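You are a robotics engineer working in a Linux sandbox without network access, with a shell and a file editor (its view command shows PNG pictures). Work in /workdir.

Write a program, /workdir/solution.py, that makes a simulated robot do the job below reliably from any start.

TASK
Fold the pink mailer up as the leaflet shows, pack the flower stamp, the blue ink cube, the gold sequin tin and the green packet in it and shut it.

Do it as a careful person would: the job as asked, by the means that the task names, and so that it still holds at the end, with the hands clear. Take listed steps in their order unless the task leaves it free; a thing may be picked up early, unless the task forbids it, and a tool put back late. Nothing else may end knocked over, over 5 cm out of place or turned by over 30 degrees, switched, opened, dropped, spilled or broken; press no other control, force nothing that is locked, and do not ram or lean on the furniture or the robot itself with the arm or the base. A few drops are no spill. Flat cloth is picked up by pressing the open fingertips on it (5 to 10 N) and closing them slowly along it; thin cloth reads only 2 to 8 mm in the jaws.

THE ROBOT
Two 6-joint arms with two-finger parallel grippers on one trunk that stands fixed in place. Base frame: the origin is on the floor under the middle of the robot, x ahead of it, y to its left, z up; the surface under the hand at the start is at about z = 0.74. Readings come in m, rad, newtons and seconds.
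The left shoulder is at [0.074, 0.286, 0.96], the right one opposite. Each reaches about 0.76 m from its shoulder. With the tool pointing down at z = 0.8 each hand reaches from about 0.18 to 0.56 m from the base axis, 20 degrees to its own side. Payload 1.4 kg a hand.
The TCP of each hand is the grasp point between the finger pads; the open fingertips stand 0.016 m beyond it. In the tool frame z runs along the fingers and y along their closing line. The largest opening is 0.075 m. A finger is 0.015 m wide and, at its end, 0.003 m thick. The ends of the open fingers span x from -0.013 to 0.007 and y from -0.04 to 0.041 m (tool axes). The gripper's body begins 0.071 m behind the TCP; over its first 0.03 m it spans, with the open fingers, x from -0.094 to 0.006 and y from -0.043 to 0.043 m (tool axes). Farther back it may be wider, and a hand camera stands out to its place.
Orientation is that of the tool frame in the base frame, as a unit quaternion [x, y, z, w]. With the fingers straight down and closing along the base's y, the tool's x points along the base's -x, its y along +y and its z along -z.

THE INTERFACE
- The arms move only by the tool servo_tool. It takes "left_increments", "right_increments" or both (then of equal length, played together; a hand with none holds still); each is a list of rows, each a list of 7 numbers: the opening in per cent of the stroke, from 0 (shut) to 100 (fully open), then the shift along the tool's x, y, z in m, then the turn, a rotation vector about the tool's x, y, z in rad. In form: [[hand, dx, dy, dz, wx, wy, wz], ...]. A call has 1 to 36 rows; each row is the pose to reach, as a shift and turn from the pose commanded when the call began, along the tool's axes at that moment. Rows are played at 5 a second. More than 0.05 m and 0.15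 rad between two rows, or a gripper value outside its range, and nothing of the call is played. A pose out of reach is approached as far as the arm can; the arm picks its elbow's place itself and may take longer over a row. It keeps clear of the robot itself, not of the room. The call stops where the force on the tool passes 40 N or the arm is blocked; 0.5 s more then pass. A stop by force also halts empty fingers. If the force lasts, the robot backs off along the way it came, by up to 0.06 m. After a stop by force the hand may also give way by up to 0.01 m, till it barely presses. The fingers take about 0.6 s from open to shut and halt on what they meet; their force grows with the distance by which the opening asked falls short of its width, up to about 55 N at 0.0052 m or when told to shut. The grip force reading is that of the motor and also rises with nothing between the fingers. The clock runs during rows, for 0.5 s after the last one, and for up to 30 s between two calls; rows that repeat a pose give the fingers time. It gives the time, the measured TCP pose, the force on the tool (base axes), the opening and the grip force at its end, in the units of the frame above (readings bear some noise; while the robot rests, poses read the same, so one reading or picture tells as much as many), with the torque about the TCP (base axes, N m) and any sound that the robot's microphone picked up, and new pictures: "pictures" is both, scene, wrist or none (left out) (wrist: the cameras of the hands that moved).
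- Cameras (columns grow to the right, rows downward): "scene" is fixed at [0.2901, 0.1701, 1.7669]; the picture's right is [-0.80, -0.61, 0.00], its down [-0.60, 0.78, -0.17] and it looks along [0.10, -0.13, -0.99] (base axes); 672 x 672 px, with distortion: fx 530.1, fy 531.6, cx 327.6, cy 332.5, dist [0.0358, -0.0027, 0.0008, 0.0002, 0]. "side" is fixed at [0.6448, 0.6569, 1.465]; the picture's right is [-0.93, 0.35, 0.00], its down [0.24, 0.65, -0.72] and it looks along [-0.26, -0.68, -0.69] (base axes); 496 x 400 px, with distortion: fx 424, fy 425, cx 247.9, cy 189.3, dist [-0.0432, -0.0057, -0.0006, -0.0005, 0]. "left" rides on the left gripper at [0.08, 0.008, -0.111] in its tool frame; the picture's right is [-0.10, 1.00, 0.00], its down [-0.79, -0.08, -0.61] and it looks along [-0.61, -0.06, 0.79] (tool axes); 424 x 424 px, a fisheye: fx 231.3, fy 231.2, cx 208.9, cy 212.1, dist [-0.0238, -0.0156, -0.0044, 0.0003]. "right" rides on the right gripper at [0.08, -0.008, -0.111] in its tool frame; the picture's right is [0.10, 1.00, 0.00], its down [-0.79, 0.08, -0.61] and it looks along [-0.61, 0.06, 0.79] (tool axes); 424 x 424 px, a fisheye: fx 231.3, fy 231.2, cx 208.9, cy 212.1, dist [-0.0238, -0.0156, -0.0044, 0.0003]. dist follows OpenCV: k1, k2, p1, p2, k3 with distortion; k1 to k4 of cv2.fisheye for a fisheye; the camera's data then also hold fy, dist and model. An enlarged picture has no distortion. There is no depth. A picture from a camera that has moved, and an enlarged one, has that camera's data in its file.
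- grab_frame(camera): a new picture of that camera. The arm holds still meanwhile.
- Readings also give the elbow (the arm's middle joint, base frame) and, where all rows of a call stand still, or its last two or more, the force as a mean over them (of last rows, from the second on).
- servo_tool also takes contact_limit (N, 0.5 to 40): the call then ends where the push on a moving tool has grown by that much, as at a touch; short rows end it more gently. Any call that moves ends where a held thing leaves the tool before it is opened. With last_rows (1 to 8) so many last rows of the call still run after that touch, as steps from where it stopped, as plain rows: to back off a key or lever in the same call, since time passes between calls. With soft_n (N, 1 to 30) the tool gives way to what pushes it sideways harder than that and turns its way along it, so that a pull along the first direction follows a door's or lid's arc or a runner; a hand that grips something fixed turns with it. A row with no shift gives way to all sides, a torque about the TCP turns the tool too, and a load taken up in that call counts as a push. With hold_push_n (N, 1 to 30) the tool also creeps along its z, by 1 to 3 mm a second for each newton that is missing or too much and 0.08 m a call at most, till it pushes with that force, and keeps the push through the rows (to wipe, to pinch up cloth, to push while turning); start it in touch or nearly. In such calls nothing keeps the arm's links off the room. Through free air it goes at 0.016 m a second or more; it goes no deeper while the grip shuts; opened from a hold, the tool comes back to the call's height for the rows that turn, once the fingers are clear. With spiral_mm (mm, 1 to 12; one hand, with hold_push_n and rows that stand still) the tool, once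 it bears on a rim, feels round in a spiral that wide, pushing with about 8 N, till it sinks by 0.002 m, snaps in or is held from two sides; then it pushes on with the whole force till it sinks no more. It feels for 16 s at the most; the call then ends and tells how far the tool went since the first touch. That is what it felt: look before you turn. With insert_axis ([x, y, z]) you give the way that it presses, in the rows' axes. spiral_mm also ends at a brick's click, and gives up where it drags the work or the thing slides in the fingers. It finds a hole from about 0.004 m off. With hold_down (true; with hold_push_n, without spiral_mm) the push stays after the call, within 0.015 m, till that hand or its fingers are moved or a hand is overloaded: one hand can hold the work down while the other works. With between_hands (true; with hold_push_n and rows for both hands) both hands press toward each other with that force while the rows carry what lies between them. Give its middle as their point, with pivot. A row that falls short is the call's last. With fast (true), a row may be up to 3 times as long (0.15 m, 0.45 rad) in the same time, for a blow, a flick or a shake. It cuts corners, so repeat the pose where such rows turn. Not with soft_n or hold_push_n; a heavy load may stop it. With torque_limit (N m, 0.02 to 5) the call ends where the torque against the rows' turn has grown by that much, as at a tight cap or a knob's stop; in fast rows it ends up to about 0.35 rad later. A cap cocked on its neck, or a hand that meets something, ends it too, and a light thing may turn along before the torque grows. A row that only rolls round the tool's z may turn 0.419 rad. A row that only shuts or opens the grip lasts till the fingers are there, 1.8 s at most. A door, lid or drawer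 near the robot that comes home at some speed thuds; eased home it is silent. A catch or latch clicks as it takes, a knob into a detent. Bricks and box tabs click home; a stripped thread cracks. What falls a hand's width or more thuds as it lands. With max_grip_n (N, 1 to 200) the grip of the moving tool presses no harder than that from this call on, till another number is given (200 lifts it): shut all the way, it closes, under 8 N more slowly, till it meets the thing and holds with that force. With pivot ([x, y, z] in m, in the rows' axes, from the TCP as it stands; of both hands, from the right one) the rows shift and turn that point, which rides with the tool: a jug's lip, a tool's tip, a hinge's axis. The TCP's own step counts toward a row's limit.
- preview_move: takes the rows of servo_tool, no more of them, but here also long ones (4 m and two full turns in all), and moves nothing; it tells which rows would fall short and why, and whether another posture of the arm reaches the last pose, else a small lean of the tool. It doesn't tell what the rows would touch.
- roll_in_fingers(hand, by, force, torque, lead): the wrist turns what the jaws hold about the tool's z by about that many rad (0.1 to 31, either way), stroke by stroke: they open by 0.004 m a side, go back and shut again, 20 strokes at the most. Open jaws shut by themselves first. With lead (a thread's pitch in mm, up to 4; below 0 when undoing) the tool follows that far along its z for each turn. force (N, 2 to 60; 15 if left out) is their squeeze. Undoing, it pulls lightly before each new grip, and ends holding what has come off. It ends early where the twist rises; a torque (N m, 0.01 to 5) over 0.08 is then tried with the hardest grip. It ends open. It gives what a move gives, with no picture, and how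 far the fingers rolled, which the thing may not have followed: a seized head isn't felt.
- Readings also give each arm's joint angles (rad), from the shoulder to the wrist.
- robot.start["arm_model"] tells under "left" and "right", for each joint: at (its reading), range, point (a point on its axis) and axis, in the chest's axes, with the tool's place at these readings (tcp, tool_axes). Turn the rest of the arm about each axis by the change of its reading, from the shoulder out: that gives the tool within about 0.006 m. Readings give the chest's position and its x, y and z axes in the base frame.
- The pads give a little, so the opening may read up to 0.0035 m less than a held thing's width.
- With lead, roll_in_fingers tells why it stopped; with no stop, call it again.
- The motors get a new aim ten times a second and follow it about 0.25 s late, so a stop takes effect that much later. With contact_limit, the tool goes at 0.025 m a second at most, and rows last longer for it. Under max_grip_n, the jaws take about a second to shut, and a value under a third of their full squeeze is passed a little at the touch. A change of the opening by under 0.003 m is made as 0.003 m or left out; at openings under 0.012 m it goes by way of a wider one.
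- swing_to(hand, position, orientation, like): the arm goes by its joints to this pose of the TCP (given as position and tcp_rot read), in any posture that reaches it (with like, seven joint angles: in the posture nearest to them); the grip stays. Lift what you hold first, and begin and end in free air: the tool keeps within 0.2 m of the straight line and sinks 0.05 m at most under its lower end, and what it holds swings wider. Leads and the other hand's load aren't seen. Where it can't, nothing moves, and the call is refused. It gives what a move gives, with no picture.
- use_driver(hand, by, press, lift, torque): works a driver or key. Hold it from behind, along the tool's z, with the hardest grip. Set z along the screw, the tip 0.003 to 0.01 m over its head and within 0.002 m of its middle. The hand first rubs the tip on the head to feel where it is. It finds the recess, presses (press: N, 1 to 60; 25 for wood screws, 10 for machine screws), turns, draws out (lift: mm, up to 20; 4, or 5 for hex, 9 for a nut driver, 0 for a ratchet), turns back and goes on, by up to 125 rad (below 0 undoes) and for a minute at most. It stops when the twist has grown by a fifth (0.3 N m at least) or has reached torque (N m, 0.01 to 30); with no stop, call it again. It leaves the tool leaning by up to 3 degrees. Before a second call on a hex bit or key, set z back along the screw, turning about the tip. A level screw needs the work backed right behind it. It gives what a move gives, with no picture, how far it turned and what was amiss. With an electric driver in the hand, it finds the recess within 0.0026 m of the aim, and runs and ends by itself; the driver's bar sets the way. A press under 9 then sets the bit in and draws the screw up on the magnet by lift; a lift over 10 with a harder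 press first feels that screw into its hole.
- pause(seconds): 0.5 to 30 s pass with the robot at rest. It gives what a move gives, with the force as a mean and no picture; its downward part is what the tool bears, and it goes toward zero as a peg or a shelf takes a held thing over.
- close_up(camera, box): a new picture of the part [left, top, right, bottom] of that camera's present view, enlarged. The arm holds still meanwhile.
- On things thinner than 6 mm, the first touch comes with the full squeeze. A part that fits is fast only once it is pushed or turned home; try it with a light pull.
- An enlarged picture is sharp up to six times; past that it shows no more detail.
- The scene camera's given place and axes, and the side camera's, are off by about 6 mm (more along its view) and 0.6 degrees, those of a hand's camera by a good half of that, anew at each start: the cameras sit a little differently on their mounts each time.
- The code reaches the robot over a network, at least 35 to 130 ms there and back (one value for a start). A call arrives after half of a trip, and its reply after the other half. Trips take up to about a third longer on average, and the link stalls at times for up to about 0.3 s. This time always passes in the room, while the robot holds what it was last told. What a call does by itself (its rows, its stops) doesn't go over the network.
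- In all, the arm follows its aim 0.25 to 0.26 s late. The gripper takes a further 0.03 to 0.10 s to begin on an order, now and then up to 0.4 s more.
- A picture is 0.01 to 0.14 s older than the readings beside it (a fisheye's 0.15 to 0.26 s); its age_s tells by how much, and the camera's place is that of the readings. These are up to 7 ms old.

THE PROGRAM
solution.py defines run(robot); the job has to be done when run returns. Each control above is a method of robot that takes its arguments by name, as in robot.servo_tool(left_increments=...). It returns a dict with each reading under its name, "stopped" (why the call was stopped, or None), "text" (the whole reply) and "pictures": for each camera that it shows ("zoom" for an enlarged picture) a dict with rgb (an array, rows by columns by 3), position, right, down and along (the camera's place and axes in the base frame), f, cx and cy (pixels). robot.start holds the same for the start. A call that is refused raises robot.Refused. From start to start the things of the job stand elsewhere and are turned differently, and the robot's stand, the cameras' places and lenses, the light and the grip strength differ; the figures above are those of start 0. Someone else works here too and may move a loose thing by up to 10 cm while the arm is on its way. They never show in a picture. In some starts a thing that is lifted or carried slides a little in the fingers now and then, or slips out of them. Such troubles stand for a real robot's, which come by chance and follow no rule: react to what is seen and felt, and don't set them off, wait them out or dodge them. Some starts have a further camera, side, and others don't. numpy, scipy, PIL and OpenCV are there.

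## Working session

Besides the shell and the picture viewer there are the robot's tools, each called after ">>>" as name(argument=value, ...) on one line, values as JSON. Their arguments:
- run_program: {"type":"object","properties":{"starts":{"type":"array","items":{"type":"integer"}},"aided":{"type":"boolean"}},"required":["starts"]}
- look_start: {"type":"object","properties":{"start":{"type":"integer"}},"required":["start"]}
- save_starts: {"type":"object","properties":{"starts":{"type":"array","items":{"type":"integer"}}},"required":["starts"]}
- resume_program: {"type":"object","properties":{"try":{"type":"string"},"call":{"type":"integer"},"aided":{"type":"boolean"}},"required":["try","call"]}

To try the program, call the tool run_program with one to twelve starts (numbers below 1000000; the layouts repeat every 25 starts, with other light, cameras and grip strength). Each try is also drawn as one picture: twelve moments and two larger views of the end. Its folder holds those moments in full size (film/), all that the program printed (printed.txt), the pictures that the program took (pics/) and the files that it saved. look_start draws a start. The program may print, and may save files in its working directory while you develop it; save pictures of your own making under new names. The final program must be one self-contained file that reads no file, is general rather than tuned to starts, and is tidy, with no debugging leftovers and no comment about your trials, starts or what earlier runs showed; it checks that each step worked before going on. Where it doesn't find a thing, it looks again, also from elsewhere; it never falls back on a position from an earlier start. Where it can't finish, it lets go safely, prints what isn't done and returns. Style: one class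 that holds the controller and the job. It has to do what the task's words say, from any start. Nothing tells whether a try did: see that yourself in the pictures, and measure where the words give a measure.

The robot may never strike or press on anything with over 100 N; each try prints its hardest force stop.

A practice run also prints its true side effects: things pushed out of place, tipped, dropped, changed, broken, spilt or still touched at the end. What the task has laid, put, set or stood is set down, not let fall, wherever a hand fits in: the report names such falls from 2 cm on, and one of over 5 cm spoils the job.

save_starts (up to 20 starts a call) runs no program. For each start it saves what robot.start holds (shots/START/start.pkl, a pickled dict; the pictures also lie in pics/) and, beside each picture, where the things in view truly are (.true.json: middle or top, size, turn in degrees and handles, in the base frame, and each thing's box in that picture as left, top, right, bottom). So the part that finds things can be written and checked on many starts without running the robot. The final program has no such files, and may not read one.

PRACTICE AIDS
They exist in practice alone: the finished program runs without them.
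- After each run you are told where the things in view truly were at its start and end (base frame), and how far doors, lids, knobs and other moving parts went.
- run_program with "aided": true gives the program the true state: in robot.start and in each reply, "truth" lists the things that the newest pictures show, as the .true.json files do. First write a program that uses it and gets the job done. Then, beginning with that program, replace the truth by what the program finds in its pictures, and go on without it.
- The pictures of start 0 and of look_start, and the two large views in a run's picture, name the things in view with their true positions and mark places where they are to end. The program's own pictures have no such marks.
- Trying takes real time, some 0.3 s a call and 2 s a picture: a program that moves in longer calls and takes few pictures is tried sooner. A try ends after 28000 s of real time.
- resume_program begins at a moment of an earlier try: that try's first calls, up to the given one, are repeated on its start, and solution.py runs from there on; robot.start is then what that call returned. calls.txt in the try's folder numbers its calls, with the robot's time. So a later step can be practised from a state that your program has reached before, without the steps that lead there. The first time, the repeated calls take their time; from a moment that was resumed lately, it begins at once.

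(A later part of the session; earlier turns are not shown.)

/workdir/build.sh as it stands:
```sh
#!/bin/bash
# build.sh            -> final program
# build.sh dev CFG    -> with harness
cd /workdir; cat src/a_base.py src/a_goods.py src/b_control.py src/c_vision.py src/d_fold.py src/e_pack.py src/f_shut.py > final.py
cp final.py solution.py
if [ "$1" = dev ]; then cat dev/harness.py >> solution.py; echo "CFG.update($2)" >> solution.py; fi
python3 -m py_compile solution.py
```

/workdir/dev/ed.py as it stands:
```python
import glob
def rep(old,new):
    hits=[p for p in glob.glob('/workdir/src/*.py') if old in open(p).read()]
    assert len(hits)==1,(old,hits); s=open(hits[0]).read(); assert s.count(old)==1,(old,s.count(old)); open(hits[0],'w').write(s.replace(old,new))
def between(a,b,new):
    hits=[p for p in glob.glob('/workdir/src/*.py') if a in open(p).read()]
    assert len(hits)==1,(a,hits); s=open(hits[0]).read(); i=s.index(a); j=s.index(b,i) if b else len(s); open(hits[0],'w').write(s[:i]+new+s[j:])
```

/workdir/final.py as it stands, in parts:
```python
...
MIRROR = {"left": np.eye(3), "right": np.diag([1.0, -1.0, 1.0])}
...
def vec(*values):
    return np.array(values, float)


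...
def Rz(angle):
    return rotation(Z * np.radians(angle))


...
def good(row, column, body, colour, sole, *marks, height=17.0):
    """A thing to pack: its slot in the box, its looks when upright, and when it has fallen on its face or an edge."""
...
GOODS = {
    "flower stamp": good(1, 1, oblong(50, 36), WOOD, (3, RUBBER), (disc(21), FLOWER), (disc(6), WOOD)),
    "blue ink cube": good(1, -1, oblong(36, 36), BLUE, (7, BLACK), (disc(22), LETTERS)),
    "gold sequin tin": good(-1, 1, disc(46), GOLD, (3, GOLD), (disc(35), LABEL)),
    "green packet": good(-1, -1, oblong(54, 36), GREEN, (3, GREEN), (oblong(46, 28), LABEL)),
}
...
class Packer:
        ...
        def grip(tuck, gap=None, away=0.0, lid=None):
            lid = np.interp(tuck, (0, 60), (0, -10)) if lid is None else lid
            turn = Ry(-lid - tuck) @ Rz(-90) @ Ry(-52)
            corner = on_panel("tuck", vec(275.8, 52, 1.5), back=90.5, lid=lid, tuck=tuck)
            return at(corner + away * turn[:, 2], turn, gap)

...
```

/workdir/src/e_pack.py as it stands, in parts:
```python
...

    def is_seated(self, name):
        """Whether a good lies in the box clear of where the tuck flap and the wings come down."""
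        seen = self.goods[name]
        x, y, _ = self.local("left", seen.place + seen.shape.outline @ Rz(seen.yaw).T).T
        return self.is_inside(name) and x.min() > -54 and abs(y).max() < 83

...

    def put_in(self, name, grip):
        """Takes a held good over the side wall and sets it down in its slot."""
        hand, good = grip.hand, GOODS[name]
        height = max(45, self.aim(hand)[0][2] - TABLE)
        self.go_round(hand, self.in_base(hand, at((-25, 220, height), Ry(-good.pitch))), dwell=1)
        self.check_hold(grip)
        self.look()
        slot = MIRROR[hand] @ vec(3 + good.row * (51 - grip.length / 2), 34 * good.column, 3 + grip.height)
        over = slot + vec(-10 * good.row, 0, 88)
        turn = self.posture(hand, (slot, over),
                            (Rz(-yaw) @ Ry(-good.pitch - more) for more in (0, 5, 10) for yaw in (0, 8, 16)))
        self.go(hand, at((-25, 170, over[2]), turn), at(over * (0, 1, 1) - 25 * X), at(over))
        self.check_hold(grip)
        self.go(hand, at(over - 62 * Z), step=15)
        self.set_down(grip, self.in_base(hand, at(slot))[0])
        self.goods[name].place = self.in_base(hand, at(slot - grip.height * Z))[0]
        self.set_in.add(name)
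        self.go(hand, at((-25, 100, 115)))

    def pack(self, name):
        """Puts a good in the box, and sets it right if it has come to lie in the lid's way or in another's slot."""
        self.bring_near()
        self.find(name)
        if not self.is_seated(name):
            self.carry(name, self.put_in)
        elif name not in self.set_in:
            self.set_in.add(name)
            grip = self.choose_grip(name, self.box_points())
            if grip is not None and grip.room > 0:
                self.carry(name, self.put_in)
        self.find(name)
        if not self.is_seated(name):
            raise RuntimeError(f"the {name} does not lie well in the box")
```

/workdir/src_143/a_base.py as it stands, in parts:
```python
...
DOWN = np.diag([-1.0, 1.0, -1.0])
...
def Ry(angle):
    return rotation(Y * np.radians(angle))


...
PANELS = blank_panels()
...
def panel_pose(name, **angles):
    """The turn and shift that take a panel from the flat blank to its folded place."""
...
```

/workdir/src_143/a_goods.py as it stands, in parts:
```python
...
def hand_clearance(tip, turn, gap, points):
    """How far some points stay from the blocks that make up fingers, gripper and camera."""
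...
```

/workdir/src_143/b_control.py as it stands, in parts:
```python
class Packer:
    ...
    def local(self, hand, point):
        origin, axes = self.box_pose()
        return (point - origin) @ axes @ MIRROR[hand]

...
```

```bash
cd /workdir && cat src/c_vision.py && grep -n "def bring_near" -A32 src/d_fold.py
```

```text
    # -------------------------------------------------------------- seeing

    def box_pose(self, state=None):
        box = (self.state if state is None else state)[BOX_STATE:]
        return box[:3].copy(), rotation([box[3], box[4], 0]) @ rotation(box[5] * Z)

    def box_place(self):
        """The mailer's x, y and heading."""
        box = self.state[BOX_STATE:]
        return vec(box[0], box[1], wrapped(np.degrees(box[5])))

    def angle(self, name):
        return np.degrees(self.state[HINGE_STATE[name]])

    def panel_poses(self, state):
        origin, axes = self.box_pose(state)
        angles = {name: np.degrees(state[i]) for name, i in HINGE_STATE.items()}
        poses = {name: panel_pose(name, **angles) for name in PANELS}
        return {name: (axes @ turn, axes @ shift + origin) for name, (turn, shift) in poses.items()}

    def assume(self, index, value, spread):
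        self.covariance[index, :] = self.covariance[:, index] = 0
        self.state[index], self.covariance[index, index] = value, spread ** 2

    def assume_place(self, place, spread=15.0):
        self.assume(BOX_STATE, place[0], spread)
        self.assume(BOX_STATE + 1, place[1], spread)
        self.assume(BOX_STATE + 5, np.radians(place[2]), spread / 150)

    def assume_angles(self, angles, spread=4.0):
        for name, angle in angles.items():
            self.assume(HINGE_STATE[name], np.radians(angle), np.radians(spread))

    def picture(self, camera, box=None):
        """A new picture, with its pinkness and with what the arm read once it had come to rest."""
        if self.swaying:
            self.wait(0.8)
        if box is None:
            shot = self.call("grab_frame", camera=camera)["pictures"][camera]
        else:
            shot = self.call("close_up", camera=camera, box=[int(edge) for edge in box])["pictures"]["zoom"]
        colour = cv2.GaussianBlur(shot["rgb"].astype(np.float32), (0, 0), 0.7)
        light = colour.sum(2)
        picture = dict(shot, camera=camera, colour=colour, light=light,
                       pink=(light - 3 * colour[..., 1]) / (light + 40),
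                       told=(1000 * np.asarray(shot["position"]), np.c_[shot["right"], shot["down"], shot["along"]]))
        if camera in HANDS:
            joints, (tcp, turn) = self.read_joints(camera), self.read_pose(camera)
            place, axes = picture["told"]
            picture.update(joints=joints, torques=weight_torques(self.chains[camera], joints),
                           mount=((place - tcp) @ turn, turn.T @ axes))
        return picture

    def camera_pose(self, picture, state):
        camera = picture["camera"]
        if camera not in HANDS:
            place, axes = picture["told"]
            return place + state[SCENE_STATE:SCENE_STATE + 3], rotation(state[SCENE_STATE + 3:SCENE_STATE + 6]) @ axes
        tcp, turn = self.tool_pose(camera, picture["joints"], state, picture["torques"])
        place, axes = picture["mount"]
        arm = state[ARM_STATE[camera]:]
        return tcp + turn @ (place + arm[15:18]), turn @ rotation(arm[18:21]) @ axes

    def view(self, picture, state=None, play=np.zeros(6)):
        place, axes = self.camera_pose(picture, self.state if state is None else state)
        return dict(picture, place=place + play[:3], axes=rotation(play[3:]) @ axes)

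    def fit_fingers(self, hand):
        """Finds how a hand's camera sits from the outline of its own fingertips."""
        picture = self.picture(hand, (120, 140, 300, 320))
        points, along, finger = finger_edges(self.gap(hand))
        light = cv2.GaussianBlur(picture["light"], (0, 0), 0.7)
        mount = slice(ARM_STATE[hand] + 15, ARM_STATE[hand] + 21)
        state, prior = self.state.copy(), np.linalg.inv(self.covariance)

        def seated(error):
            return dict(picture, place=picture["mount"][0] + error[:3], axes=rotation(error[3:]) @ picture["mount"][1])

        for reach in (30, 30, 20, 12, 8, 5, 4, 4):
            pixels, normals = image_normals(seated(state[mount]), points, along)
            normals *= -finger[:, None]
            offsets = np.arange(-reach - 2, reach + 2.01, 0.25)
            profile = sample(light, pixels[:, None] + offsets[:, None] * normals[:, None])
            rise = np.nan_to_num(profile[:, 8:] - profile[:, :-8])
            jacobian = np.zeros((len(points), STATE_SIZE))
            jacobian[:, mount] = np.transpose([
                ((project(seated(state[mount] + nudge), points) - pixels) * normals).sum(1)
                for nudge in 1e-5 * np.eye(6)]) / 1e-5
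            step, information = robust_step(jacobian, offsets[4:-4][rise.argmax(1)], 0.5 * (rise.max(1) > 25),
                                            max(0.7, reach / 4), prior, state - self.state)
            state += step
        self.state, self.covariance = state, np.linalg.inv(information)

    def edge_terms(self, picture, state, first, poses, reach):
        """The misses of the mailer's outline in a picture and how they change with the state."""
        view = self.view(picture, state, state[first:first + 6])
        rim, pixels, normals, names = silhouette_edges(view, poses)
        if len(rim) < 3:
            return np.zeros((0, len(state))), np.zeros(0)
        misses, seen = pink_edges(view, pixels, normals, reach)
        rim, pixels, normals, names = rim[seen], pixels[seen], normals[seen], names[seen]
        slope = np.transpose([((project(view, rim + 0.1 * axis) - pixels) * normals).sum(1)
                              for axis in (X, Y, Z)]) / 0.1
        by_camera = -np.c_[slope, np.cross(rim - view["place"], slope)]
        jacobian = np.zeros((len(rim), len(state)))
        jacobian[:, first:first + 6] = by_camera
        place, axes = self.camera_pose(picture, state)
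        own = ARM_STATE.get(picture["camera"], SCENE_STATE)
        for i in range(own, own + (21 if picture["camera"] in HANDS else 6)):
            nudged = state.copy()
            nudged[i] += 1e-5
            new_place, new_axes = self.camera_pose(picture, nudged)
            twist = new_axes @ np.linalg.inv(axes)
            jacobian[:, i] = by_camera @ np.r_[new_place - place, twist[2, 1], twist[0, 2], twist[1, 0]] / 1e-5
        jacobian[:, BOX_STATE:BOX_STATE + 6] = np.c_[slope, np.cross(rim - self.box_pose(state)[0], slope)]
        for hinge, i in HINGE_STATE.items():
            moves = np.isin(names, [name for name in PANELS if hangs_on(name, hinge)])
            turn, shift = poses[hinge]
            levers = rim[moves] - turn @ PANELS[hinge].hinge - shift
            jacobian[moves, i] = np.cross(levers, slope[moves]) @ turn @ PANELS[hinge].axis
        return jacobian, misses[seen]

    def fit(self, pictures, reaches):
        """Fits arms, cameras and mailer to its outline; gives the new estimate and the share of edges that agree."""
        start = np.r_[self.state, np.zeros(6 * len(pictures))]
        play = np.concatenate([np.repeat((0.6, 0.002) if picture["camera"] in HANDS else (0.2, 0.0003), 3)
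                               for picture in pictures])
        prior = np.diag(np.r_[np.zeros(STATE_SIZE), play ** -2])
        prior[:STATE_SIZE, :STATE_SIZE] = np.linalg.inv(self.covariance)
        state = start.copy()
        for reach in reaches:
            poses = self.panel_poses(state)
            jacobian, misses = map(np.concatenate, zip(*(
                self.edge_terms(picture, state, STATE_SIZE + 6 * k, poses, reach)
                for k, picture in enumerate(pictures))))
            step, information = robust_step(jacobian, misses, 0.3, max(0.6, reach / 4), prior, state - start)
            state += step
        covariance = np.linalg.inv(information)[:STATE_SIZE, :STATE_SIZE]
        return state[:STATE_SIZE], covariance, (abs(misses) < 1.2).sum() / (len(misses) + 20)

    def agreement(self, views, state):
        """How much pink, less how much table, the mailer would cover in the views."""
        poses = self.panel_poses(state)
        return sum(float(view["evidence"][silhouette(view, poses) > 0].sum()) for view in views)

    def evidence(self, picture):
        pink = picture["pink"]
        return dict(self.view(picture), evidence=np.clip(pink / 0.04 - 1, 0, 1) - np.clip(-pink / 0.03 - 0.3, 0, 1))

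    def search_hinges(self, pictures, loose, place):
        """The angles of loose hinges that agree best with the pictures if the mailer is at a place, and how well."""
        views, trial, angles = [self.evidence(picture) for picture in pictures], self.state.copy(), {}
        trial[[BOX_STATE, BOX_STATE + 1, BOX_STATE + 5]] = *place[:2], np.radians(place[2])
        for name in (name for name in loose if name not in self.locked):
            scores = {}
            for angle in sweep(*loose[name], 4):
                trial[HINGE_STATE[name]] = np.radians(angle)
                scores[angle] = self.agreement(views, trial) - 0.3 * abs(angle - self.angle(name))
            angles[name] = max(scores, key=scores.get)
            trial[HINGE_STATE[name]] = np.radians(angles[name])
        return SimpleNamespace(angles=angles, score=self.agreement(views, trial))

    def search_box(self, picture, headings):
        """Finds the mailer, in its present shape, anywhere on the table in a scene picture."""
        view, pitch = self.evidence(picture), 4.0
        xs, ys = np.arange(-200, 1100, pitch), np.arange(-700, 900, pitch)
        evidence = from_above(view, view["evidence"], xs, ys, TABLE)
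        around, trial, best = np.arange(-320, 321, pitch), self.state.copy(), (0.0, None)
        x, y = trial[BOX_STATE:BOX_STATE + 2]
        for heading in headings:
            trial[BOX_STATE + 5] = np.radians(heading)
            mask = silhouette(view, self.panel_poses(trial)).astype(np.float32)
            shape = from_above(view, mask, x + around, y + around, TABLE)
            scores = cv2.matchTemplate(evidence, shape, cv2.TM_CCORR)
            i, j = np.unravel_index(scores.argmax(), scores.shape)
            if scores[i, j] > max(best[0], 0.25 * shape.sum()):
                best = scores[i, j], (xs[i] - around[0], ys[j] - around[0], heading)
        if best[1] is None:
            raise RuntimeError("the mailer is not seen")
        return vec(*best[1])

    def follow_box(self, pictures, spread, **loose):
        """Loosens the mailer's place by spread, or takes a new one if it has been moved."""
        place = self.box_place()
        found = self.search_box(pictures[0], place[2] + sweep(-28, 28, 4))
        if (np.linalg.norm((found - place) * (1, 1, 2)) > 15
                and self.search_hinges(pictures, loose, found).score
                > self.search_hinges(pictures, loose, place).score):
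            self.assume_place(found)
        else:
            for i, more in ((BOX_STATE, spread), (BOX_STATE + 1, spread), (BOX_STATE + 5, spread / 150)):
                self.covariance[i, i] += more ** 2

    def look(self, **loose):
        """Measures the mailer's place and its hinges; loose ones are sought between two angles."""
        pictures = [self.picture(camera) for camera in ("scene",) + HANDS]
        self.follow_box(pictures, 8.0, **loose)
        self.assume_angles({name: self.angle(name) for name in HINGES if abs(self.angle(name)) > 3}, 3.0)
        self.assume_angles(dict.fromkeys(self.locked, 90), 0.5)
        for reaches in ((20, 14, 10, 6), (8, 6, 4, 3, 3)):
            self.assume_angles(self.search_hinges(pictures, loose, self.box_place()).angles)
            state, covariance, share = self.fit(pictures, reaches)
            self.state[BOX_STATE:] = state[BOX_STATE:]
        if share < 0.5:
            raise RuntimeError("the mailer does not look as expected")
        self.state, self.covariance = state, covariance

    def map_room(self, picture):
        """For each spot of the table, the distance to the nearest thing other than the blank."""
        view = self.view(picture)
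        red, green = picture["colour"][..., 0], picture["colour"][..., 1]
        warmth = (red - green) / (red + green + 25)
        blank = silhouette(view, self.panel_poses(self.state))
        margin, ring = (cv2.dilate(blank, np.ones((size, size), np.uint8)) for size in (9, 41))
        table = np.percentile(warmth[ring > margin], 25)
        taken = ((warmth > table + 0.06) & (margin == 0)).astype(np.uint8)
        for hand in HANDS:
            tcp, _, points, _ = forward(self.chains[hand], self.read_joints(hand))
            for a, b, radius in zip(points[1:5], [*points[2:5], tcp], (70, 60, 70, 115)):
                ends = np.round(project(view, [a, b])).astype(int).tolist()
                cv2.line(taken, *ends, 0, int(2 * radius * view["f"] / np.linalg.norm(a - view["place"])))
        taken = from_above(view, taken, np.arange(0, 1000, 4.0), np.arange(-500, 700, 4.0), TABLE)
        for operation, size in ((cv2.MORPH_OPEN, 4), (cv2.MORPH_CLOSE, 13)):
            taken = cv2.morphologyEx(taken, operation, np.ones((size, size), np.uint8))
        outside, inside = (cv2.distanceTransform(mask, cv2.DIST_L2, 5) for mask in (1 - taken, taken))
        self.room = 4 * outside - 4 * inside

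    def clearance(self, place, points):
        origin, axes = table_pose(*place)
        x, y, _ = (points @ axes.T + origin).T
        return sample(self.room, np.c_[(y + 500) / 4, x / 4][None], 0.0).min()
535:    def bring_near(self):
536-        """Slides the box to where the right hand reaches all of it."""
537-        for _ in range(3):
538-            self.rest(*HANDS)
539-            self.look(lid=(-40, 8))
540-            if self.off_place("pack") < 25:
541-                return
542-            self.hold_side("right")
543-            self.go("right", at(push=NONE))
544-            self.slide(["right"], self.places["pack"])
545-            self.release("right", 70)
546-        raise RuntimeError("the box does not follow the hand")
```

```bash
cd /workdir && python3 - <<'E'
import glob,re,numpy as np,collections
rows=collections.defaultdict(list)
for f in sorted(glob.glob('runs/*/log.txt'),key=lambda f:int(f.split('/')[1].split('_')[0])):
    n=int(f.split('/')[1].split('_')[0])
    if n<105: continue
    box=d=None; step=0
    for l in open(f):
        m=re.match(r'== (\d+) (.*) @',l)
        if m: step=m.group(2)
        m=re.search(r'look\d+ #\d+ share=\S+ box=\[(.*?)\] d=\[(.*?)\]',l)
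        if m: box=np.array(m.group(1).split(),float); d=np.array(m.group(2).split(),float)
        m=re.search(r'see (.*?) #\d+ (\w+) (\S+) \[(.*?)\] (\S+) h=17 d=\[(.*?)\] dyaw=(\S+) foot=(\S+) tilt=(\S+) age=(\d+)',l)
        if m and box is not None and str(step).startswith('packing') and int(m.group(10))<1:
            p=np.array(m.group(4).split(),float); e=np.array(m.group(6).split(),float)
            if np.linalg.norm(p[:2]-box[:2])<75:
                def loc(p,b):
                    a=np.radians(b[2]); r=p[:2]-b[:2]; return np.array([r@[np.cos(a),np.sin(a)],r@[-np.sin(a),np.cos(a)]])
                s=loc(p,box); t=loc(p[:2]-e,box-d)
                rows[m.group(1)].append((f.split('/')[1],m.group(2),float(m.group(3)),p[2],*s,*(s-t),float(m.group(7))))
for k,v in rows.items():
    a=np.array([r[4:] for r in v]); print(k,len(v),'seen',a[:,:2].mean(0).round(1),a[:,:2].std(0).round(1),'err',a[:,2:].mean(0).round(1),a[:,2:].std(0).round(1))
    for r in v:
        if abs(r[6])>2.2 and k[0]=='g': print('    ',r[:4],np.round(r[4:],1))
E
```

```text
green packet 12 seen [-29.3 -32.8] [8.4 2.7] err [-0.2  1.5 -0.8] [1.9 2.1 1.6]
     ('117_start1005', 'scene', 0.78, np.float64(743.0)) [-31.9 -33.8   2.8  -0.2  -2. ]
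     ('130_start3005', 'scene', 0.82, np.float64(743.0)) [-35.1 -34.3  -3.1  -0.4   1. ]
     ('139_start5020', 'scene', 0.93, np.float64(743.0)) [-21.  -34.   -2.6   1.   -1. ]
     ('139_start6023', 'scene', 0.88, np.float64(743.0)) [-26.  -34.6   3.1  -0.3   1. ]
blue ink cube 10 seen [ 39.3 -32.1] [2.6 2. ] err [-0.9  0.1 -2.6] [4.8 1.2 3. ]
gold sequin tin 8 seen [-24.4  33.9] [1.8 0.9] err [-1.1  0.6 -4.8] [ 2.1  0.7 20.5]
     ('130_start3005', 'scene', 0.7, np.float64(743.0)) [-26.1  34.2  -4.4   1.9   0. ]
     ('133_start2012', 'scene', 0.77, np.float64(743.0)) [-20.9  34.4   2.5  -0.1 -38. ]
     ('139_start5020', 'scene', 0.69, np.float64(743.0)) [-24.8  35.   -2.8   1.   39. ]
     ('139_start6022', 'scene', 0.84, np.float64(743.0)) [-27.3  32.3  -2.6  -0.5  -1. ]
flower stamp 7 seen [34. 35.] [5.6 0.6] err [-1.4  0.1 -2.6] [1.9 1.5 4.5]
```

```bash
cd /workdir && grep -n "set_in" src/*.py && python3 - <<'E'
exec(open('/workdir/dev/ed.py').read())
rep('''    def is_seated(self, name):
        """Whether a good lies in the box clear of where the tuck flap and the wings come down."""
        seen = self.goods[name]
        x, y, _ = self.local("left", seen.place + seen.shape.outline @ Rz(seen.yaw).T).T
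''','''    def outline_in_box(self, name):
        seen = self.goods[name]
        return self.local("left", seen.place + seen.shape.outline @ Rz(seen.yaw).T).T

    def is_seated(self, name):
        """Whether a good lies in the box clear of where the tuck flap and the wings come down."""
        x, y, _ = self.outline_in_box(name)
''')
rep('''    def put_in(self, name, grip):
''','''    def slot(self, good, grip):
        """Where a held good goes: near the back wall, or midway between the good there and the tuck flap."""
        x = 54 - grip.length / 2 if good.row > 0 else np.clip((self.free_up_to[good.column] - 57) / 2, -25, -19)
        return MIRROR[grip.hand] @ vec(x, 34 * good.column, 3 + grip.height)

    def put_in(self, name, grip):
''')
rep('''        slot = MIRROR[hand] @ vec(3 + good.row * (51 - grip.length / 2), 34 * good.column, 3 + grip.height)
''','''        slot = self.slot(good, grip)
''')
rep('''            raise RuntimeError(f"the {name} does not lie well in the box")
''','''            raise RuntimeError(f"the {name} does not lie well in the box")
        self.free_up_to[GOODS[name].column] = self.outline_in_box(name)[0].min()
''')
E
grep -n "def __init__" -A24 src/b_control.py
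```

```text
src/b_control.py:21:        self.set_in = set()
src/e_pack.py:27:        region = [self.goods[name].place] if name in self.set_in else WHOLE_TABLE
src/e_pack.py:33:        if max(shares) > (0.36 if name in self.set_in else 0.2):
src/e_pack.py:35:        elif name not in self.set_in:
src/e_pack.py:223:        self.set_in.add(name)
src/e_pack.py:232:        elif name not in self.set_in:
src/e_pack.py:233:            self.set_in.add(name)
6:    def __init__(self, robot):
7-        self.robot = robot
8-        self.reading = dict(robot.start)
9-        chest = np.array(robot.start["chest position"])
10-        self.chains = {hand: arm_chain(robot.start["arm_model"][hand], chest) for hand in HANDS}
11-        self.state, self.covariance = first_estimate()
12-        self.joints, self.sent, self.pushes, self.astray = {}, {}, {}, set()
13-        self.gaps = {hand: FULL_GAP for hand in HANDS}
14-        self.spots = {hand: TIP for hand in HANDS}
15-        self.lose_command()
16-        self.clicks, self.swaying = 0, False
17-        self.locked = set()
18-        self.room = None
19-        self.places = {}
20-        self.goods = {}
21-        self.set_in = set()
22-
23-    # ------------------------------------------------------------ readings
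24-
25-    def call(self, name, **arguments):
26-        try:
27-            reply = getattr(self.robot, name)(**arguments)
28-        except self.robot.Refused as refusal:
29-            raise RuntimeError(f"{name} was refused: {refusal}") from refusal
30-        self.reading.update(reply)
```

```bash
cd /workdir && python3 - <<'E'
exec(open('src_143/a_base.py').read()+open('src_143/a_goods.py').read())
for lid in (-20,-10,0,5):
    poses={n:panel_pose(n,back=90,lid=lid) for n in ('lid','tuck','back')}
    pts=np.vstack([ (np.vstack([PANELS[n].rim*(1,f,1) for f in np.linspace(0,1,12)]))@t.T+s for n,(t,s) in poses.items()])
    out=[]
    for x in (-25,-21,-19):
        turn=Ry(-15)@DOWN
        out.append([round(min(hand_clearance(vec(x+dx,-34,7+dz),turn,63,pts) for dx,dz in ((10,88),(10,26),(0,0))),1)])
    print(lid,out)
E
```

```text
-20 [[np.float64(7.2)], [np.float64(5.6)], [np.float64(3.7)]]
-10 [[np.float64(4.2)], [np.float64(0.5)], [np.float64(-1.0)]]
0 [[np.float64(-1.2)], [np.float64(-4.0)], [np.float64(-5.9)]]
5 [[np.float64(-8.4)], [np.float64(-11.5)], [np.float64(-13.5)]]
```

```bash
cd /workdir && python3 - <<'E'
exec(open('/workdir/dev/ed.py').read())
rep('- 57) / 2, -25, -19)','- 57) / 2, -25, -21)')
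rep('''        self.set_in = set()

''','''        self.set_in = set()
        self.free_up_to = {}

''')
E
./build.sh && diff runs/143_start7000/solution.py solution.py; awk 'length>120' solution.py | wc -l
```

```text
529a530
>         self.free_up_to = {}
1550a1552,1555
>     def outline_in_box(self, name):
>         seen = self.goods[name]
>         return self.local("left", seen.place + seen.shape.outline @ Rz(seen.yaw).T).T
> 
1553,1554c1558
<         seen = self.goods[name]
<         x, y, _ = self.local("left", seen.place + seen.shape.outline @ Rz(seen.yaw).T).T
---
>         x, y, _ = self.outline_in_box(name)
1699a1704,1708
>     def slot(self, good, grip):
>         """Where a held good goes: near the back wall, or midway between the good there and the tuck flap."""
>         x = 54 - grip.length / 2 if good.row > 0 else np.clip((self.free_up_to[good.column] - 57) / 2, -25, -21)
>         return MIRROR[grip.hand] @ vec(x, 34 * good.column, 3 + grip.height)
> 
1707c1716
<         slot = MIRROR[hand] @ vec(3 + good.row * (51 - grip.length / 2), 34 * good.column, 3 + grip.height)
---
>         slot = self.slot(good, grip)
1732a1742
>         self.free_up_to[GOODS[name].column] = self.outline_in_box(name)[0].min()
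0
```

>>> run_program(starts=[7012,8001,8003,8005,8007,8008,8012,8014,8018,8020,8021,8023])

```text
start 7012: the program ran to its end; ended at 888 s after 562 calls; force stops 1, the hardest at 41 N; side effects: none; picture: runs/145_start7012/film.png
truly, at the start (base frame, m): pink mailer middle [0.445, 0.045, 0.741], turned -89.0 degrees; flower stamp middle [0.395, -0.292, 0.757], turned -95.0 degrees; pink mailer inside top [0.449, 0.045, 0.743], turned -89.0 degrees; blue ink cube middle [0.467, -0.305, 0.757], turned -109.0 degrees; gold sequin tin middle [0.54, -0.319, 0.757], turned -101.0 degrees; green packet middle [0.611, -0.332, 0.757], turned -97.0 degrees; pink mailer front wall middle [0.353, 0.043, 0.741], turned to 0.0 degrees (shut 90.0, open 0.0); swap goods board middle [0.503, -0.312, 0.744], turned -101.0 degrees; pink mailer left front ear middle [0.351, 0.165, 0.741], turned to -0.0 degrees (shut 90.0, open 0.0); pink mailer right front ear middle [0.357, -0.08, 0.741], turned to -0.0 degrees (shut 90.0, open 0.0); pink mailer right inner wall middle [0.45, -0.154, 0.741], turned to 0.0 degrees (shut 90.0, open 0.0); pink mailer right wall top middle [0.449, -0.12, 0.741], turned to 0.0 degrees (shut 90.0, open 0.0); pink mailer left outer wall middle [0.442, 0.175, 0.741], turned to 0.0 degrees (shut 90.0, open 0.0); pink mailer right outer wall middle [0.449, -0.085, 0.741], turned to 0.0 degrees (shut 90.0, open 0.0); pink mailer left wall top middle [0.441, 0.21, 0.741], turned to 0.0 degrees (shut 90.0, open 0.0); pink mailer left inner wall middle [0.441, 0.244, 0.741], turned to 0.0 degrees (shut 90.0, open 0.0)
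truly, at the end (base frame, m): pink mailer middle [0.414, 0.069, 0.741], turned -83.0 degrees; flower stamp middle [0.444, 0.105, 0.751], turned -83.0 degrees; pink mailer inside top [0.418, 0.07, 0.743], turned -83.0 degrees; blue ink cube middle [0.455, 0.04, 0.751], turned -82.0 degrees; gold sequin tin middle [0.383, 0.098, 0.751], turned -86.0 degrees; green packet middle [0.395, 0.031, 0.751], turned -85.0 degrees; pink mailer left wall top middle [0.403, 0.164, 0.804], turned to 90.7 degrees (shut 90.0, open 0.0); pink mailer left outer wall middle [0.403, 0.167, 0.773], turned to 89.6 degrees (shut 90.0, open 0.0); pink mailer right wall top middle [0.425, -0.026, 0.805], turned to 88.0 degrees (shut 90.0, open 0.0); pink mailer left inner wall middle [0.404, 0.16, 0.773], turned to 88.6 degrees (shut 90.0, open 0.0); pink mailer left front ear middle [0.369, 0.16, 0.772], turned to 89.5 degrees (shut 90.0, open 0.0); pink mailer left lid wing middle [0.405, 0.155, 0.779], turned to 92.3 degrees (shut 90.0, open 0.0); pink mailer left back ear middle [0.437, 0.167, 0.771], turned to 89.6 degrees (shut 90.0, open 0.0); pink mailer right outer wall middle [0.425, -0.029, 0.773], turned to 89.6 degrees (shut 90.0, open 0.0); pink mailer right front ear middle [0.391, -0.029, 0.772], turned to 89.5 degrees (shut 90.0, open 0.0); pink mailer right lid wing middle [0.425, -0.017, 0.779], turned to 89.6 degrees (shut 90.0, open 0.0)
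truly, parts that move: pink mailer front wall turns from 90 (shut) to 0 (open) degrees: 0 at the start, 0 to 156.5 on the way, 89.5 at the end; pink mailer left front ear turns from 90 (shut) to 0 (open) degrees: -0 at the start, -63.9 to 156.8 on the way, 89.5 at the end; pink mailer right front ear turns from 90 (shut) to 0 (open) degrees: -0 at the start, -63.9 to 154.1 on the way, 89.5 at the end; pink mailer right inner wall turns from 90 (shut) to 0 (open) degrees: 0 at the start, 0 to 109.3 on the way, 91.3 at the end; pink mailer right wall top turns from 90 (shut) to 0 (open) degrees: 0 at the start, -0.5 to 98.7 on the way, 88 at the end; pink mailer left outer wall turns from 90 (shut) to 0 (open) degrees: 0 at the start, -0.1 to 90.4 on the way, 89.6 at the end; pink mailer right outer wall turns from 90 (shut) to 0 (open) degrees: 0 at the start, -10.7 to 90.4 on the way, 89.6 at the end; pink mailer left wall top turns from 90 (shut) to 0 (open) degrees: 0 at the start, 0 to 98.2 on the way, 90.7 at the end
Trouble with the back wall: stopped in row 2 (left hand): the force on the tool passed its limit at 41 N (the readings are from after the stop); the commanded pose is now the measured one.
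The mailer is folded, packed and shut.

start 8001: the program ran to its end; ended at 904 s after 546 calls; force stops 0; side effects: none; picture: runs/145_start8001/film.png
truly, at the start (base frame, m): pink mailer middle [0.326, 0.139, 0.741], turned -107.0 degrees; flower stamp middle [0.449, -0.343, 0.757], turned 68.0 degrees; pink mailer inside top [0.33, 0.138, 0.743], turned -107.0 degrees; blue ink cube middle [0.385, -0.309, 0.757], turned 54.0 degrees; gold sequin tin middle [0.32, -0.274, 0.757], turned 62.0 degrees; green packet middle [0.255, -0.239, 0.757], turned 66.0 degrees; pink mailer right outer wall middle [0.287, 0.015, 0.741], turned to 0.0 degrees (shut 90.0, open 0.0); pink mailer right wall top middle [0.277, -0.018, 0.741], turned to 0.0 degrees (shut 90.0, open 0.0); pink mailer right front ear middle [0.202, 0.049, 0.741], turned to -0.0 degrees (shut 90.0, open 0.0); pink mailer right inner wall middle [0.267, -0.051, 0.741], turned to 0.0 degrees (shut 90.0, open 0.0); pink mailer right back ear middle [0.377, -0.005, 0.741], turned to 0.0 degrees (shut 90.0, open 0.0); swap goods board middle [0.352, -0.291, 0.744], turned 62.0 degrees; pink mailer front wall middle [0.237, 0.167, 0.741], turned to 0.0 degrees (shut 90.0, open 0.0); pink mailer back wall middle [0.415, 0.111, 0.741], turned to -0.0 degrees (shut 90.0, open 0.0); pink mailer right lid wing middle [0.47, -0.021, 0.741], turned to 0.0 degrees (shut 90.0, open 0.0); pink mailer lid middle [0.502, 0.084, 0.741], turned to -0.0 degrees (shut 90.0, open 0.0)
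truly, at the end (base frame, m): pink mailer middle [0.412, 0.067, 0.741], turned -82.0 degrees; flower stamp middle [0.417, -0.062, 0.748], turned 98.0 degrees; pink mailer inside top [0.416, 0.068, 0.743], turned -82.0 degrees; green packet middle [0.398, 0.029, 0.751], turned 98.0 degrees; pink mailer right wall top middle [0.426, -0.027, 0.805], turned to 88.4 degrees (shut 90.0, open 0.0); pink mailer left wall top middle [0.398, 0.161, 0.805], turned to 90.0 degrees (shut 90.0, open 0.0); pink mailer right outer wall middle [0.426, -0.03, 0.773], turned to 89.6 degrees (shut 90.0, open 0.0); pink mailer left outer wall middle [0.397, 0.165, 0.773], turned to 89.6 degrees (shut 90.0, open 0.0); pink mailer right front ear middle [0.392, -0.032, 0.772], turned to 89.5 degrees (shut 90.0, open 0.0); pink mailer right lid wing middle [0.425, -0.019, 0.779], turned to 89.9 degrees (shut 90.0, open 0.0); pink mailer right inner wall middle [0.425, -0.023, 0.774], turned to 90.9 degrees (shut 90.0, open 0.0); pink mailer left lid wing middle [0.4, 0.153, 0.779], turned to 89.8 degrees (shut 90.0, open 0.0); pink mailer left inner wall middle [0.398, 0.158, 0.774], turned to 89.4 degrees (shut 90.0, open 0.0); pink mailer left front ear middle [0.364, 0.156, 0.772], turned to 89.5 degrees (shut 90.0, open 0.0); pink mailer left back ear middle [0.431, 0.166, 0.771], turned to 89.6 degrees (shut 90.0, open 0.0); pink mailer right back ear middle [0.459, -0.022, 0.771], turned to 89.5 degrees (shut 90.0, open 0.0)
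truly, parts that move: pink mailer right outer wall turns from 90 (shut) to 0 (open) degrees: 0 at the start, -13.2 to 90.4 on the way, 89.6 at the end; pink mailer right wall top turns from 90 (shut) to 0 (open) degrees: 0 at the start, -0.2 to 98.2 on the way, 88.4 at the end; pink mailer right front ear turns from 90 (shut) to 0 (open) degrees: -0 at the start, -67.5 to 155 on the way, 89.5 at the end; pink mailer right inner wall turns from 90 (shut) to 0 (open) degrees: 0 at the start, 0 to 107.2 on the way, 90.9 at the end; pink mailer right back ear turns from 90 (shut) to 0 (open) degrees: 0 at the start, -69.1 to 147.3 on the way, 89.5 at the end; pink mailer front wall turns from 90 (shut) to 0 (open) degrees: 0 at the start, 0 to 157.7 on the way, 89.7 at the end; pink mailer back wall turns from 90 (shut) to 0 (open) degrees: -0 at the start, -0.1 to 92.2 on the way, 89.3 at the end; pink mailer right lid wing turns from 90 (shut) to 0 (open) degrees: 0 at the start, 0 to 153.8 on the way, 89.9 at the end
Trouble with packing the blue ink cube: a pose was out of reach.
While letting go: a pose was out of reach.
The mailer is folded, packed and shut.

start 8003: the program ran to its end; ended at 937 s after 590 calls; force stops 2, the hardest at 40 N; side effects: none; picture: runs/145_start8003/film.png
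truly, at the start (base frame, m): pink mailer middle [0.431, 0.226, 0.741], turned -117.0 degrees; flower stamp middle [0.371, -0.163, 0.757], turned -94.0 degrees; pink mailer inside top [0.434, 0.224, 0.743], turned -117.0 degrees; blue ink cube middle [0.442, -0.176, 0.757], turned -108.0 degrees; gold sequin tin middle [0.515, -0.19, 0.757], turned -100.0 degrees; green packet middle [0.587, -0.203, 0.757], turned -96.0 degrees; pink mailer right front ear middle [0.293, 0.159, 0.741], turned to -0.0 degrees (shut 90.0, open 0.0); pink mailer right outer wall middle [0.371, 0.11, 0.741], turned to 0.0 degrees (shut 90.0, open 0.0); pink mailer front wall middle [0.348, 0.268, 0.741], turned to 0.0 degrees (shut 90.0, open 0.0); pink mailer right wall top middle [0.355, 0.079, 0.741], turned to 0.0 degrees (shut 90.0, open 0.0); pink mailer right inner wall middle [0.34, 0.049, 0.741], turned to 0.0 degrees (shut 90.0, open 0.0); pink mailer right back ear middle [0.456, 0.075, 0.741], turned to 0.0 degrees (shut 90.0, open 0.0); pink mailer back wall middle [0.514, 0.183, 0.741], turned to -0.0 degrees (shut 90.0, open 0.0); swap goods board middle [0.479, -0.183, 0.744], turned -100.0 degrees; pink mailer left front ear middle [0.405, 0.377, 0.741], turned to -0.0 degrees (shut 90.0, open 0.0); pink mailer left outer wall middle [0.49, 0.342, 0.741], turned to 0.0 degrees (shut 90.0, open 0.0)
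truly, at the end (base frame, m): pink mailer middle [0.422, 0.068, 0.741], turned -83.0 degrees; flower stamp middle [0.456, 0.107, 0.751], turned -83.0 degrees; pink mailer inside top [0.426, 0.068, 0.743], turned -83.0 degrees; blue ink cube middle [0.466, 0.039, 0.751], turned -83.0 degrees; gold sequin tin middle [0.397, 0.098, 0.751], turned -109.0 degrees; pink mailer left wall top middle [0.411, 0.162, 0.805], turned to 90.3 degrees (shut 90.0, open 0.0); pink mailer right wall top middle [0.433, -0.027, 0.805], turned to 88.1 degrees (shut 90.0, open 0.0); pink mailer left outer wall middle [0.411, 0.166, 0.773], turned to 89.6 degrees (shut 90.0, open 0.0); pink mailer left front ear middle [0.377, 0.158, 0.772], turned to 89.5 degrees (shut 90.0, open 0.0); pink mailer left lid wing middle [0.413, 0.154, 0.779], turned to 90.8 degrees (shut 90.0, open 0.0); pink mailer left inner wall middle [0.412, 0.159, 0.773], turned to 89.0 degrees (shut 90.0, open 0.0); pink mailer left back ear middle [0.445, 0.166, 0.771], turned to 89.6 degrees (shut 90.0, open 0.0); swap goods board middle [0.479, -0.183, 0.744], turned -100.0 degrees; pink mailer right outer wall middle [0.433, -0.03, 0.773], turned to 89.6 degrees (shut 90.0, open 0.0); pink mailer right front ear middle [0.399, -0.031, 0.772], turned to 89.5 degrees (shut 90.0, open 0.0); pink mailer right lid wing middle [0.433, -0.019, 0.779], turned to 89.1 degrees (shut 90.0, open 0.0)
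truly, parts that move: pink mailer right front ear turns from 90 (shut) to 0 (open) degrees: -0 at the start, -64.9 to 154.6 on the way, 89.5 at the end; pink mailer right outer wall turns from 90 (shut) to 0 (open) degrees: 0 at the start, -6.2 to 90.4 on the way, 89.6 at the end; pink mailer front wall turns from 90 (shut) to 0 (open) degrees: 0 at the start, -0.1 to 156.9 on the way, 89.6 at the end; pink mailer right wall top turns from 90 (shut) to 0 (open) degrees: 0 at the start, -0.3 to 98.2 on the way, 88.1 at the end; pink mailer right inner wall turns from 90 (shut) to 0 (open) degrees: 0 at the start, 0 to 111.6 on the way, 91.3 at the end; pink mailer right back ear turns from 90 (shut) to 0 (open) degrees: 0 at the start, -69.4 to 144.2 on the way, 89.5 at the end; pink mailer back wall turns from 90 (shut) to 0 (open) degrees: -0 at the start, -0 to 92.2 on the way, 89.3 at the end; pink mailer left front ear turns from 90 (shut) to 0 (open) degrees: -0 at the start, -64.9 to 156.9 on the way, 89.5 at the end
Trouble with laying the blank out: stopped in row 17 (left hand): the force on the tool passed its limit at 40 N (the readings are from after the stop); the commanded pose is now the measured one.
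Trouble with the back wall: stopped in row 18 (right hand): the force on the tool passed its limit at 40 N (the readings are from after the stop); the commanded pose is now the measured one.
Trouble with the right ears: the right ears are not in.
The mailer is folded, packed and shut.

start 8005: the program ran to its end; ended at 840 s after 530 calls; force stops 0; side effects: none; picture: runs/145_start8005/film.png
truly, at the start (base frame, m): pink mailer middle [0.323, 0.194, 0.741], turned -99.0 degrees; flower stamp middle [0.503, -0.335, 0.757], turned 8.0 degrees; pink mailer inside top [0.327, 0.194, 0.743], turned -99.0 degrees; blue ink cube middle [0.502, -0.262, 0.757], turned -6.0 degrees; gold sequin tin middle [0.5, -0.188, 0.757], turned 2.0 degrees; green packet middle [0.498, -0.115, 0.757], turned 6.0 degrees; pink mailer right outer wall middle [0.302, 0.066, 0.741], turned to 0.0 degrees (shut 90.0, open 0.0); pink mailer right wall top middle [0.296, 0.032, 0.741], turned to 0.0 degrees (shut 90.0, open 0.0); pink mailer right back ear middle [0.394, 0.059, 0.741], turned to 0.0 degrees (shut 90.0, open 0.0); pink mailer right inner wall middle [0.291, -0.002, 0.741], turned to 0.0 degrees (shut 90.0, open 0.0); pink mailer right front ear middle [0.213, 0.088, 0.741], turned to -0.0 degrees (shut 90.0, open 0.0); pink mailer back wall middle [0.415, 0.179, 0.741], turned to -0.0 degrees (shut 90.0, open 0.0); pink mailer front wall middle [0.231, 0.209, 0.741], turned to 0.0 degrees (shut 90.0, open 0.0); pink mailer right lid wing middle [0.488, 0.055, 0.741], turned to 0.0 degrees (shut 90.0, open 0.0); pink mailer lid middle [0.505, 0.165, 0.741], turned to -0.0 degrees (shut 90.0, open 0.0); pink mailer left outer wall middle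 [0.344, 0.323, 0.741], turned to 0.0 degrees (shut 90.0, open 0.0)
truly, at the end (base frame, m): pink mailer middle [0.415, 0.064, 0.741], turned -83.0 degrees; flower stamp middle [0.441, 0.101, 0.751], turned 8.0 degrees; pink mailer inside top [0.419, 0.064, 0.743], turned -83.0 degrees; blue ink cube middle [0.46, 0.035, 0.751], turned 6.0 degrees; gold sequin tin middle [0.386, 0.094, 0.751], turned -36.0 degrees; green packet middle [0.394, 0.027, 0.751], turned -79.0 degrees; pink mailer right wall top middle [0.426, -0.031, 0.805], turned to 88.5 degrees (shut 90.0, open 0.0); pink mailer left wall top middle [0.403, 0.158, 0.804], turned to 90.6 degrees (shut 90.0, open 0.0); pink mailer right outer wall middle [0.427, -0.034, 0.773], turned to 89.6 degrees (shut 90.0, open 0.0); pink mailer left outer wall middle [0.403, 0.162, 0.773], turned to 89.6 degrees (shut 90.0, open 0.0); pink mailer right front ear middle [0.392, -0.035, 0.772], turned to 89.5 degrees (shut 90.0, open 0.0); pink mailer right lid wing middle [0.426, -0.023, 0.779], turned to 89.1 degrees (shut 90.0, open 0.0); pink mailer right inner wall middle [0.426, -0.027, 0.774], turned to 90.8 degrees (shut 90.0, open 0.0); pink mailer left inner wall middle [0.404, 0.155, 0.773], turned to 88.8 degrees (shut 90.0, open 0.0); pink mailer left lid wing middle [0.405, 0.15, 0.779], turned to 91.6 degrees (shut 90.0, open 0.0); pink mailer left front ear middle [0.369, 0.154, 0.772], turned to 89.5 degrees (shut 90.0, open 0.0)
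truly, parts that move: pink mailer right outer wall turns from 90 (shut) to 0 (open) degrees: 0 at the start, -17.5 to 90.4 on the way, 89.6 at the end; pink mailer right wall top turns from 90 (shut) to 0 (open) degrees: 0 at the start, -0.3 to 98.1 on the way, 88.5 at the end; pink mailer right back ear turns from 90 (shut) to 0 (open) degrees: 0 at the start, -68.2 to 145.8 on the way, 89.6 at the end; pink mailer right inner wall turns from 90 (shut) to 0 (open) degrees: 0 at the start, 0 to 110.2 on the way, 90.8 at the end; pink mailer right front ear turns from 90 (shut) to 0 (open) degrees: -0 at the start, -63.1 to 153.9 on the way, 89.5 at the end; pink mailer back wall turns from 90 (shut) to 0 (open) degrees: -0 at the start, -0.1 to 92.2 on the way, 91.1 at the end; pink mailer front wall turns from 90 (shut) to 0 (open) degrees: 0 at the start, 0 to 156.3 on the way, 89.4 at the end; pink mailer right lid wing turns from 90 (shut) to 0 (open) degrees: 0 at the start, 0 to 151.3 on the way, 89.1 at the end
The mailer is folded, packed and shut.

start 8007: the program ran to its end; ended at 843 s after 524 calls; force stops 0; side effects: none; picture: runs/145_start8007/film.png
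truly, at the start (base frame, m): pink mailer middle [0.342, 0.081, 0.741], turned -82.0 degrees; flower stamp middle [0.481, -0.457, 0.757], turned 6.0 degrees; pink mailer inside top [0.345, 0.082, 0.743], turned -82.0 degrees; blue ink cube middle [0.48, -0.384, 0.757], turned -8.0 degrees; gold sequin tin middle [0.48, -0.31, 0.757], turned 0.0 degrees; green packet middle [0.479, -0.237, 0.757], turned 4.0 degrees; pink mailer front wall middle [0.25, 0.068, 0.741], turned to 0.0 degrees (shut 90.0, open 0.0); pink mailer right front ear middle [0.269, -0.053, 0.741], turned to -0.0 degrees (shut 90.0, open 0.0); pink mailer right outer wall middle [0.36, -0.047, 0.741], turned to 0.0 degrees (shut 90.0, open 0.0); pink mailer right wall top middle [0.365, -0.082, 0.741], turned to 0.0 degrees (shut 90.0, open 0.0); pink mailer right inner wall middle [0.37, -0.116, 0.741], turned to 0.0 degrees (shut 90.0, open 0.0); pink mailer left front ear middle [0.233, 0.189, 0.741], turned to -0.0 degrees (shut 90.0, open 0.0); pink mailer back wall middle [0.434, 0.095, 0.741], turned to -0.0 degrees (shut 90.0, open 0.0); pink mailer right back ear middle [0.45, -0.027, 0.741], turned to 0.0 degrees (shut 90.0, open 0.0); swap goods board middle [0.48, -0.347, 0.744], turned 0.0 degrees; pink mailer left outer wall middle [0.323, 0.21, 0.741], turned to 0.0 degrees (shut 90.0, open 0.0)
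truly, at the end (base frame, m): pink mailer middle [0.417, 0.071, 0.741], turned -85.0 degrees; pink mailer inside top [0.421, 0.072, 0.743], turned -85.0 degrees; green packet middle [0.401, 0.034, 0.751], turned 5.0 degrees; pink mailer left wall top middle [0.409, 0.166, 0.805], turned to 90.3 degrees (shut 90.0, open 0.0); pink mailer left outer wall middle [0.408, 0.169, 0.773], turned to 89.6 degrees (shut 90.0, open 0.0); pink mailer left front ear middle [0.374, 0.163, 0.772], turned to 89.5 degrees (shut 90.0, open 0.0); pink mailer right wall top middle [0.426, -0.024, 0.805], turned to 88.7 degrees (shut 90.0, open 0.0); pink mailer left lid wing middle [0.41, 0.158, 0.779], turned to 89.1 degrees (shut 90.0, open 0.0); pink mailer left inner wall middle [0.409, 0.162, 0.773], turned to 89.1 degrees (shut 90.0, open 0.0); pink mailer left back ear middle [0.442, 0.169, 0.771], turned to 89.5 degrees (shut 90.0, open 0.0); pink mailer right outer wall middle [0.426, -0.027, 0.773], turned to 89.6 degrees (shut 90.0, open 0.0); pink mailer right lid wing middle [0.426, -0.016, 0.779], turned to 89.2 degrees (shut 90.0, open 0.0); pink mailer right front ear middle [0.392, -0.027, 0.772], turned to 89.5 degrees (shut 90.0, open 0.0); pink mailer right inner wall middle [0.425, -0.02, 0.774], turned to 90.6 degrees (shut 90.0, open 0.0); pink mailer right back ear middle [0.459, -0.021, 0.771], turned to 89.6 degrees (shut 90.0, open 0.0); pink mailer lid middle [0.418, 0.071, 0.802], turned to 91.5 degrees (shut 90.0, open 0.0)
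truly, parts that move: pink mailer front wall turns from 90 (shut) to 0 (open) degrees: 0 at the start, 0 to 157.1 on the way, 89.4 at the end; pink mailer right front ear turns from 90 (shut) to 0 (open) degrees: -0 at the start, -65.7 to 154.2 on the way, 89.5 at the end; pink mailer right outer wall turns from 90 (shut) to 0 (open) degrees: 0 at the start, -13 to 90.4 on the way, 89.6 at the end; pink mailer right wall top turns from 90 (shut) to 0 (open) degrees: 0 at the start, -0.3 to 98.3 on the way, 88.7 at the end; pink mailer right inner wall turns from 90 (shut) to 0 (open) degrees: 0 at the start, 0 to 108.1 on the way, 90.6 at the end; pink mailer left front ear turns from 90 (shut) to 0 (open) degrees: -0 at the start, -65.7 to 156.6 on the way, 89.5 at the end; pink mailer back wall turns from 90 (shut) to 0 (open) degrees: -0 at the start, -0.1 to 92.7 on the way, 91.2 at the end; pink mailer right back ear turns from 90 (shut) to 0 (open) degrees: 0 at the start, -71.6 to 146.2 on the way, 89.6 at the end
The mailer is folded, packed and shut.

start 8008: the program ran to its end; ended at 874 s after 518 calls; force stops 0; side effects: none; picture: runs/145_start8008/film.png
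truly, at the start (base frame, m): pink mailer middle [0.396, 0.203, 0.741], turned -73.0 degrees; flower stamp middle [0.613, -0.247, 0.757], turned 75.0 degrees; pink mailer inside top [0.4, 0.204, 0.743], turned -73.0 degrees; blue ink cube middle [0.545, -0.22, 0.757], turned 61.0 degrees; gold sequin tin middle [0.476, -0.193, 0.757], turned 69.0 degrees; green packet middle [0.408, -0.166, 0.757], turned 73.0 degrees; swap goods board middle [0.51, -0.206, 0.744], turned 69.0 degrees; pink mailer right front ear middle [0.345, 0.059, 0.741], turned to -0.0 degrees (shut 90.0, open 0.0); pink mailer front wall middle [0.308, 0.175, 0.741], turned to 0.0 degrees (shut 90.0, open 0.0); pink mailer right inner wall middle [0.456, 0.013, 0.741], turned to 0.0 degrees (shut 90.0, open 0.0); pink mailer right outer wall middle [0.435, 0.079, 0.741], turned to 0.0 degrees (shut 90.0, open 0.0); pink mailer right wall top middle [0.446, 0.045, 0.741], turned to 0.0 degrees (shut 90.0, open 0.0); pink mailer left front ear middle [0.272, 0.292, 0.741], turned to -0.0 degrees (shut 90.0, open 0.0); pink mailer left outer wall middle [0.358, 0.327, 0.741], turned to 0.0 degrees (shut 90.0, open 0.0); pink mailer right back ear middle [0.521, 0.113, 0.741], turned to 0.0 degrees (shut 90.0, open 0.0); pink mailer back wall middle [0.485, 0.23, 0.741], turned to -0.0 degrees (shut 90.0, open 0.0)
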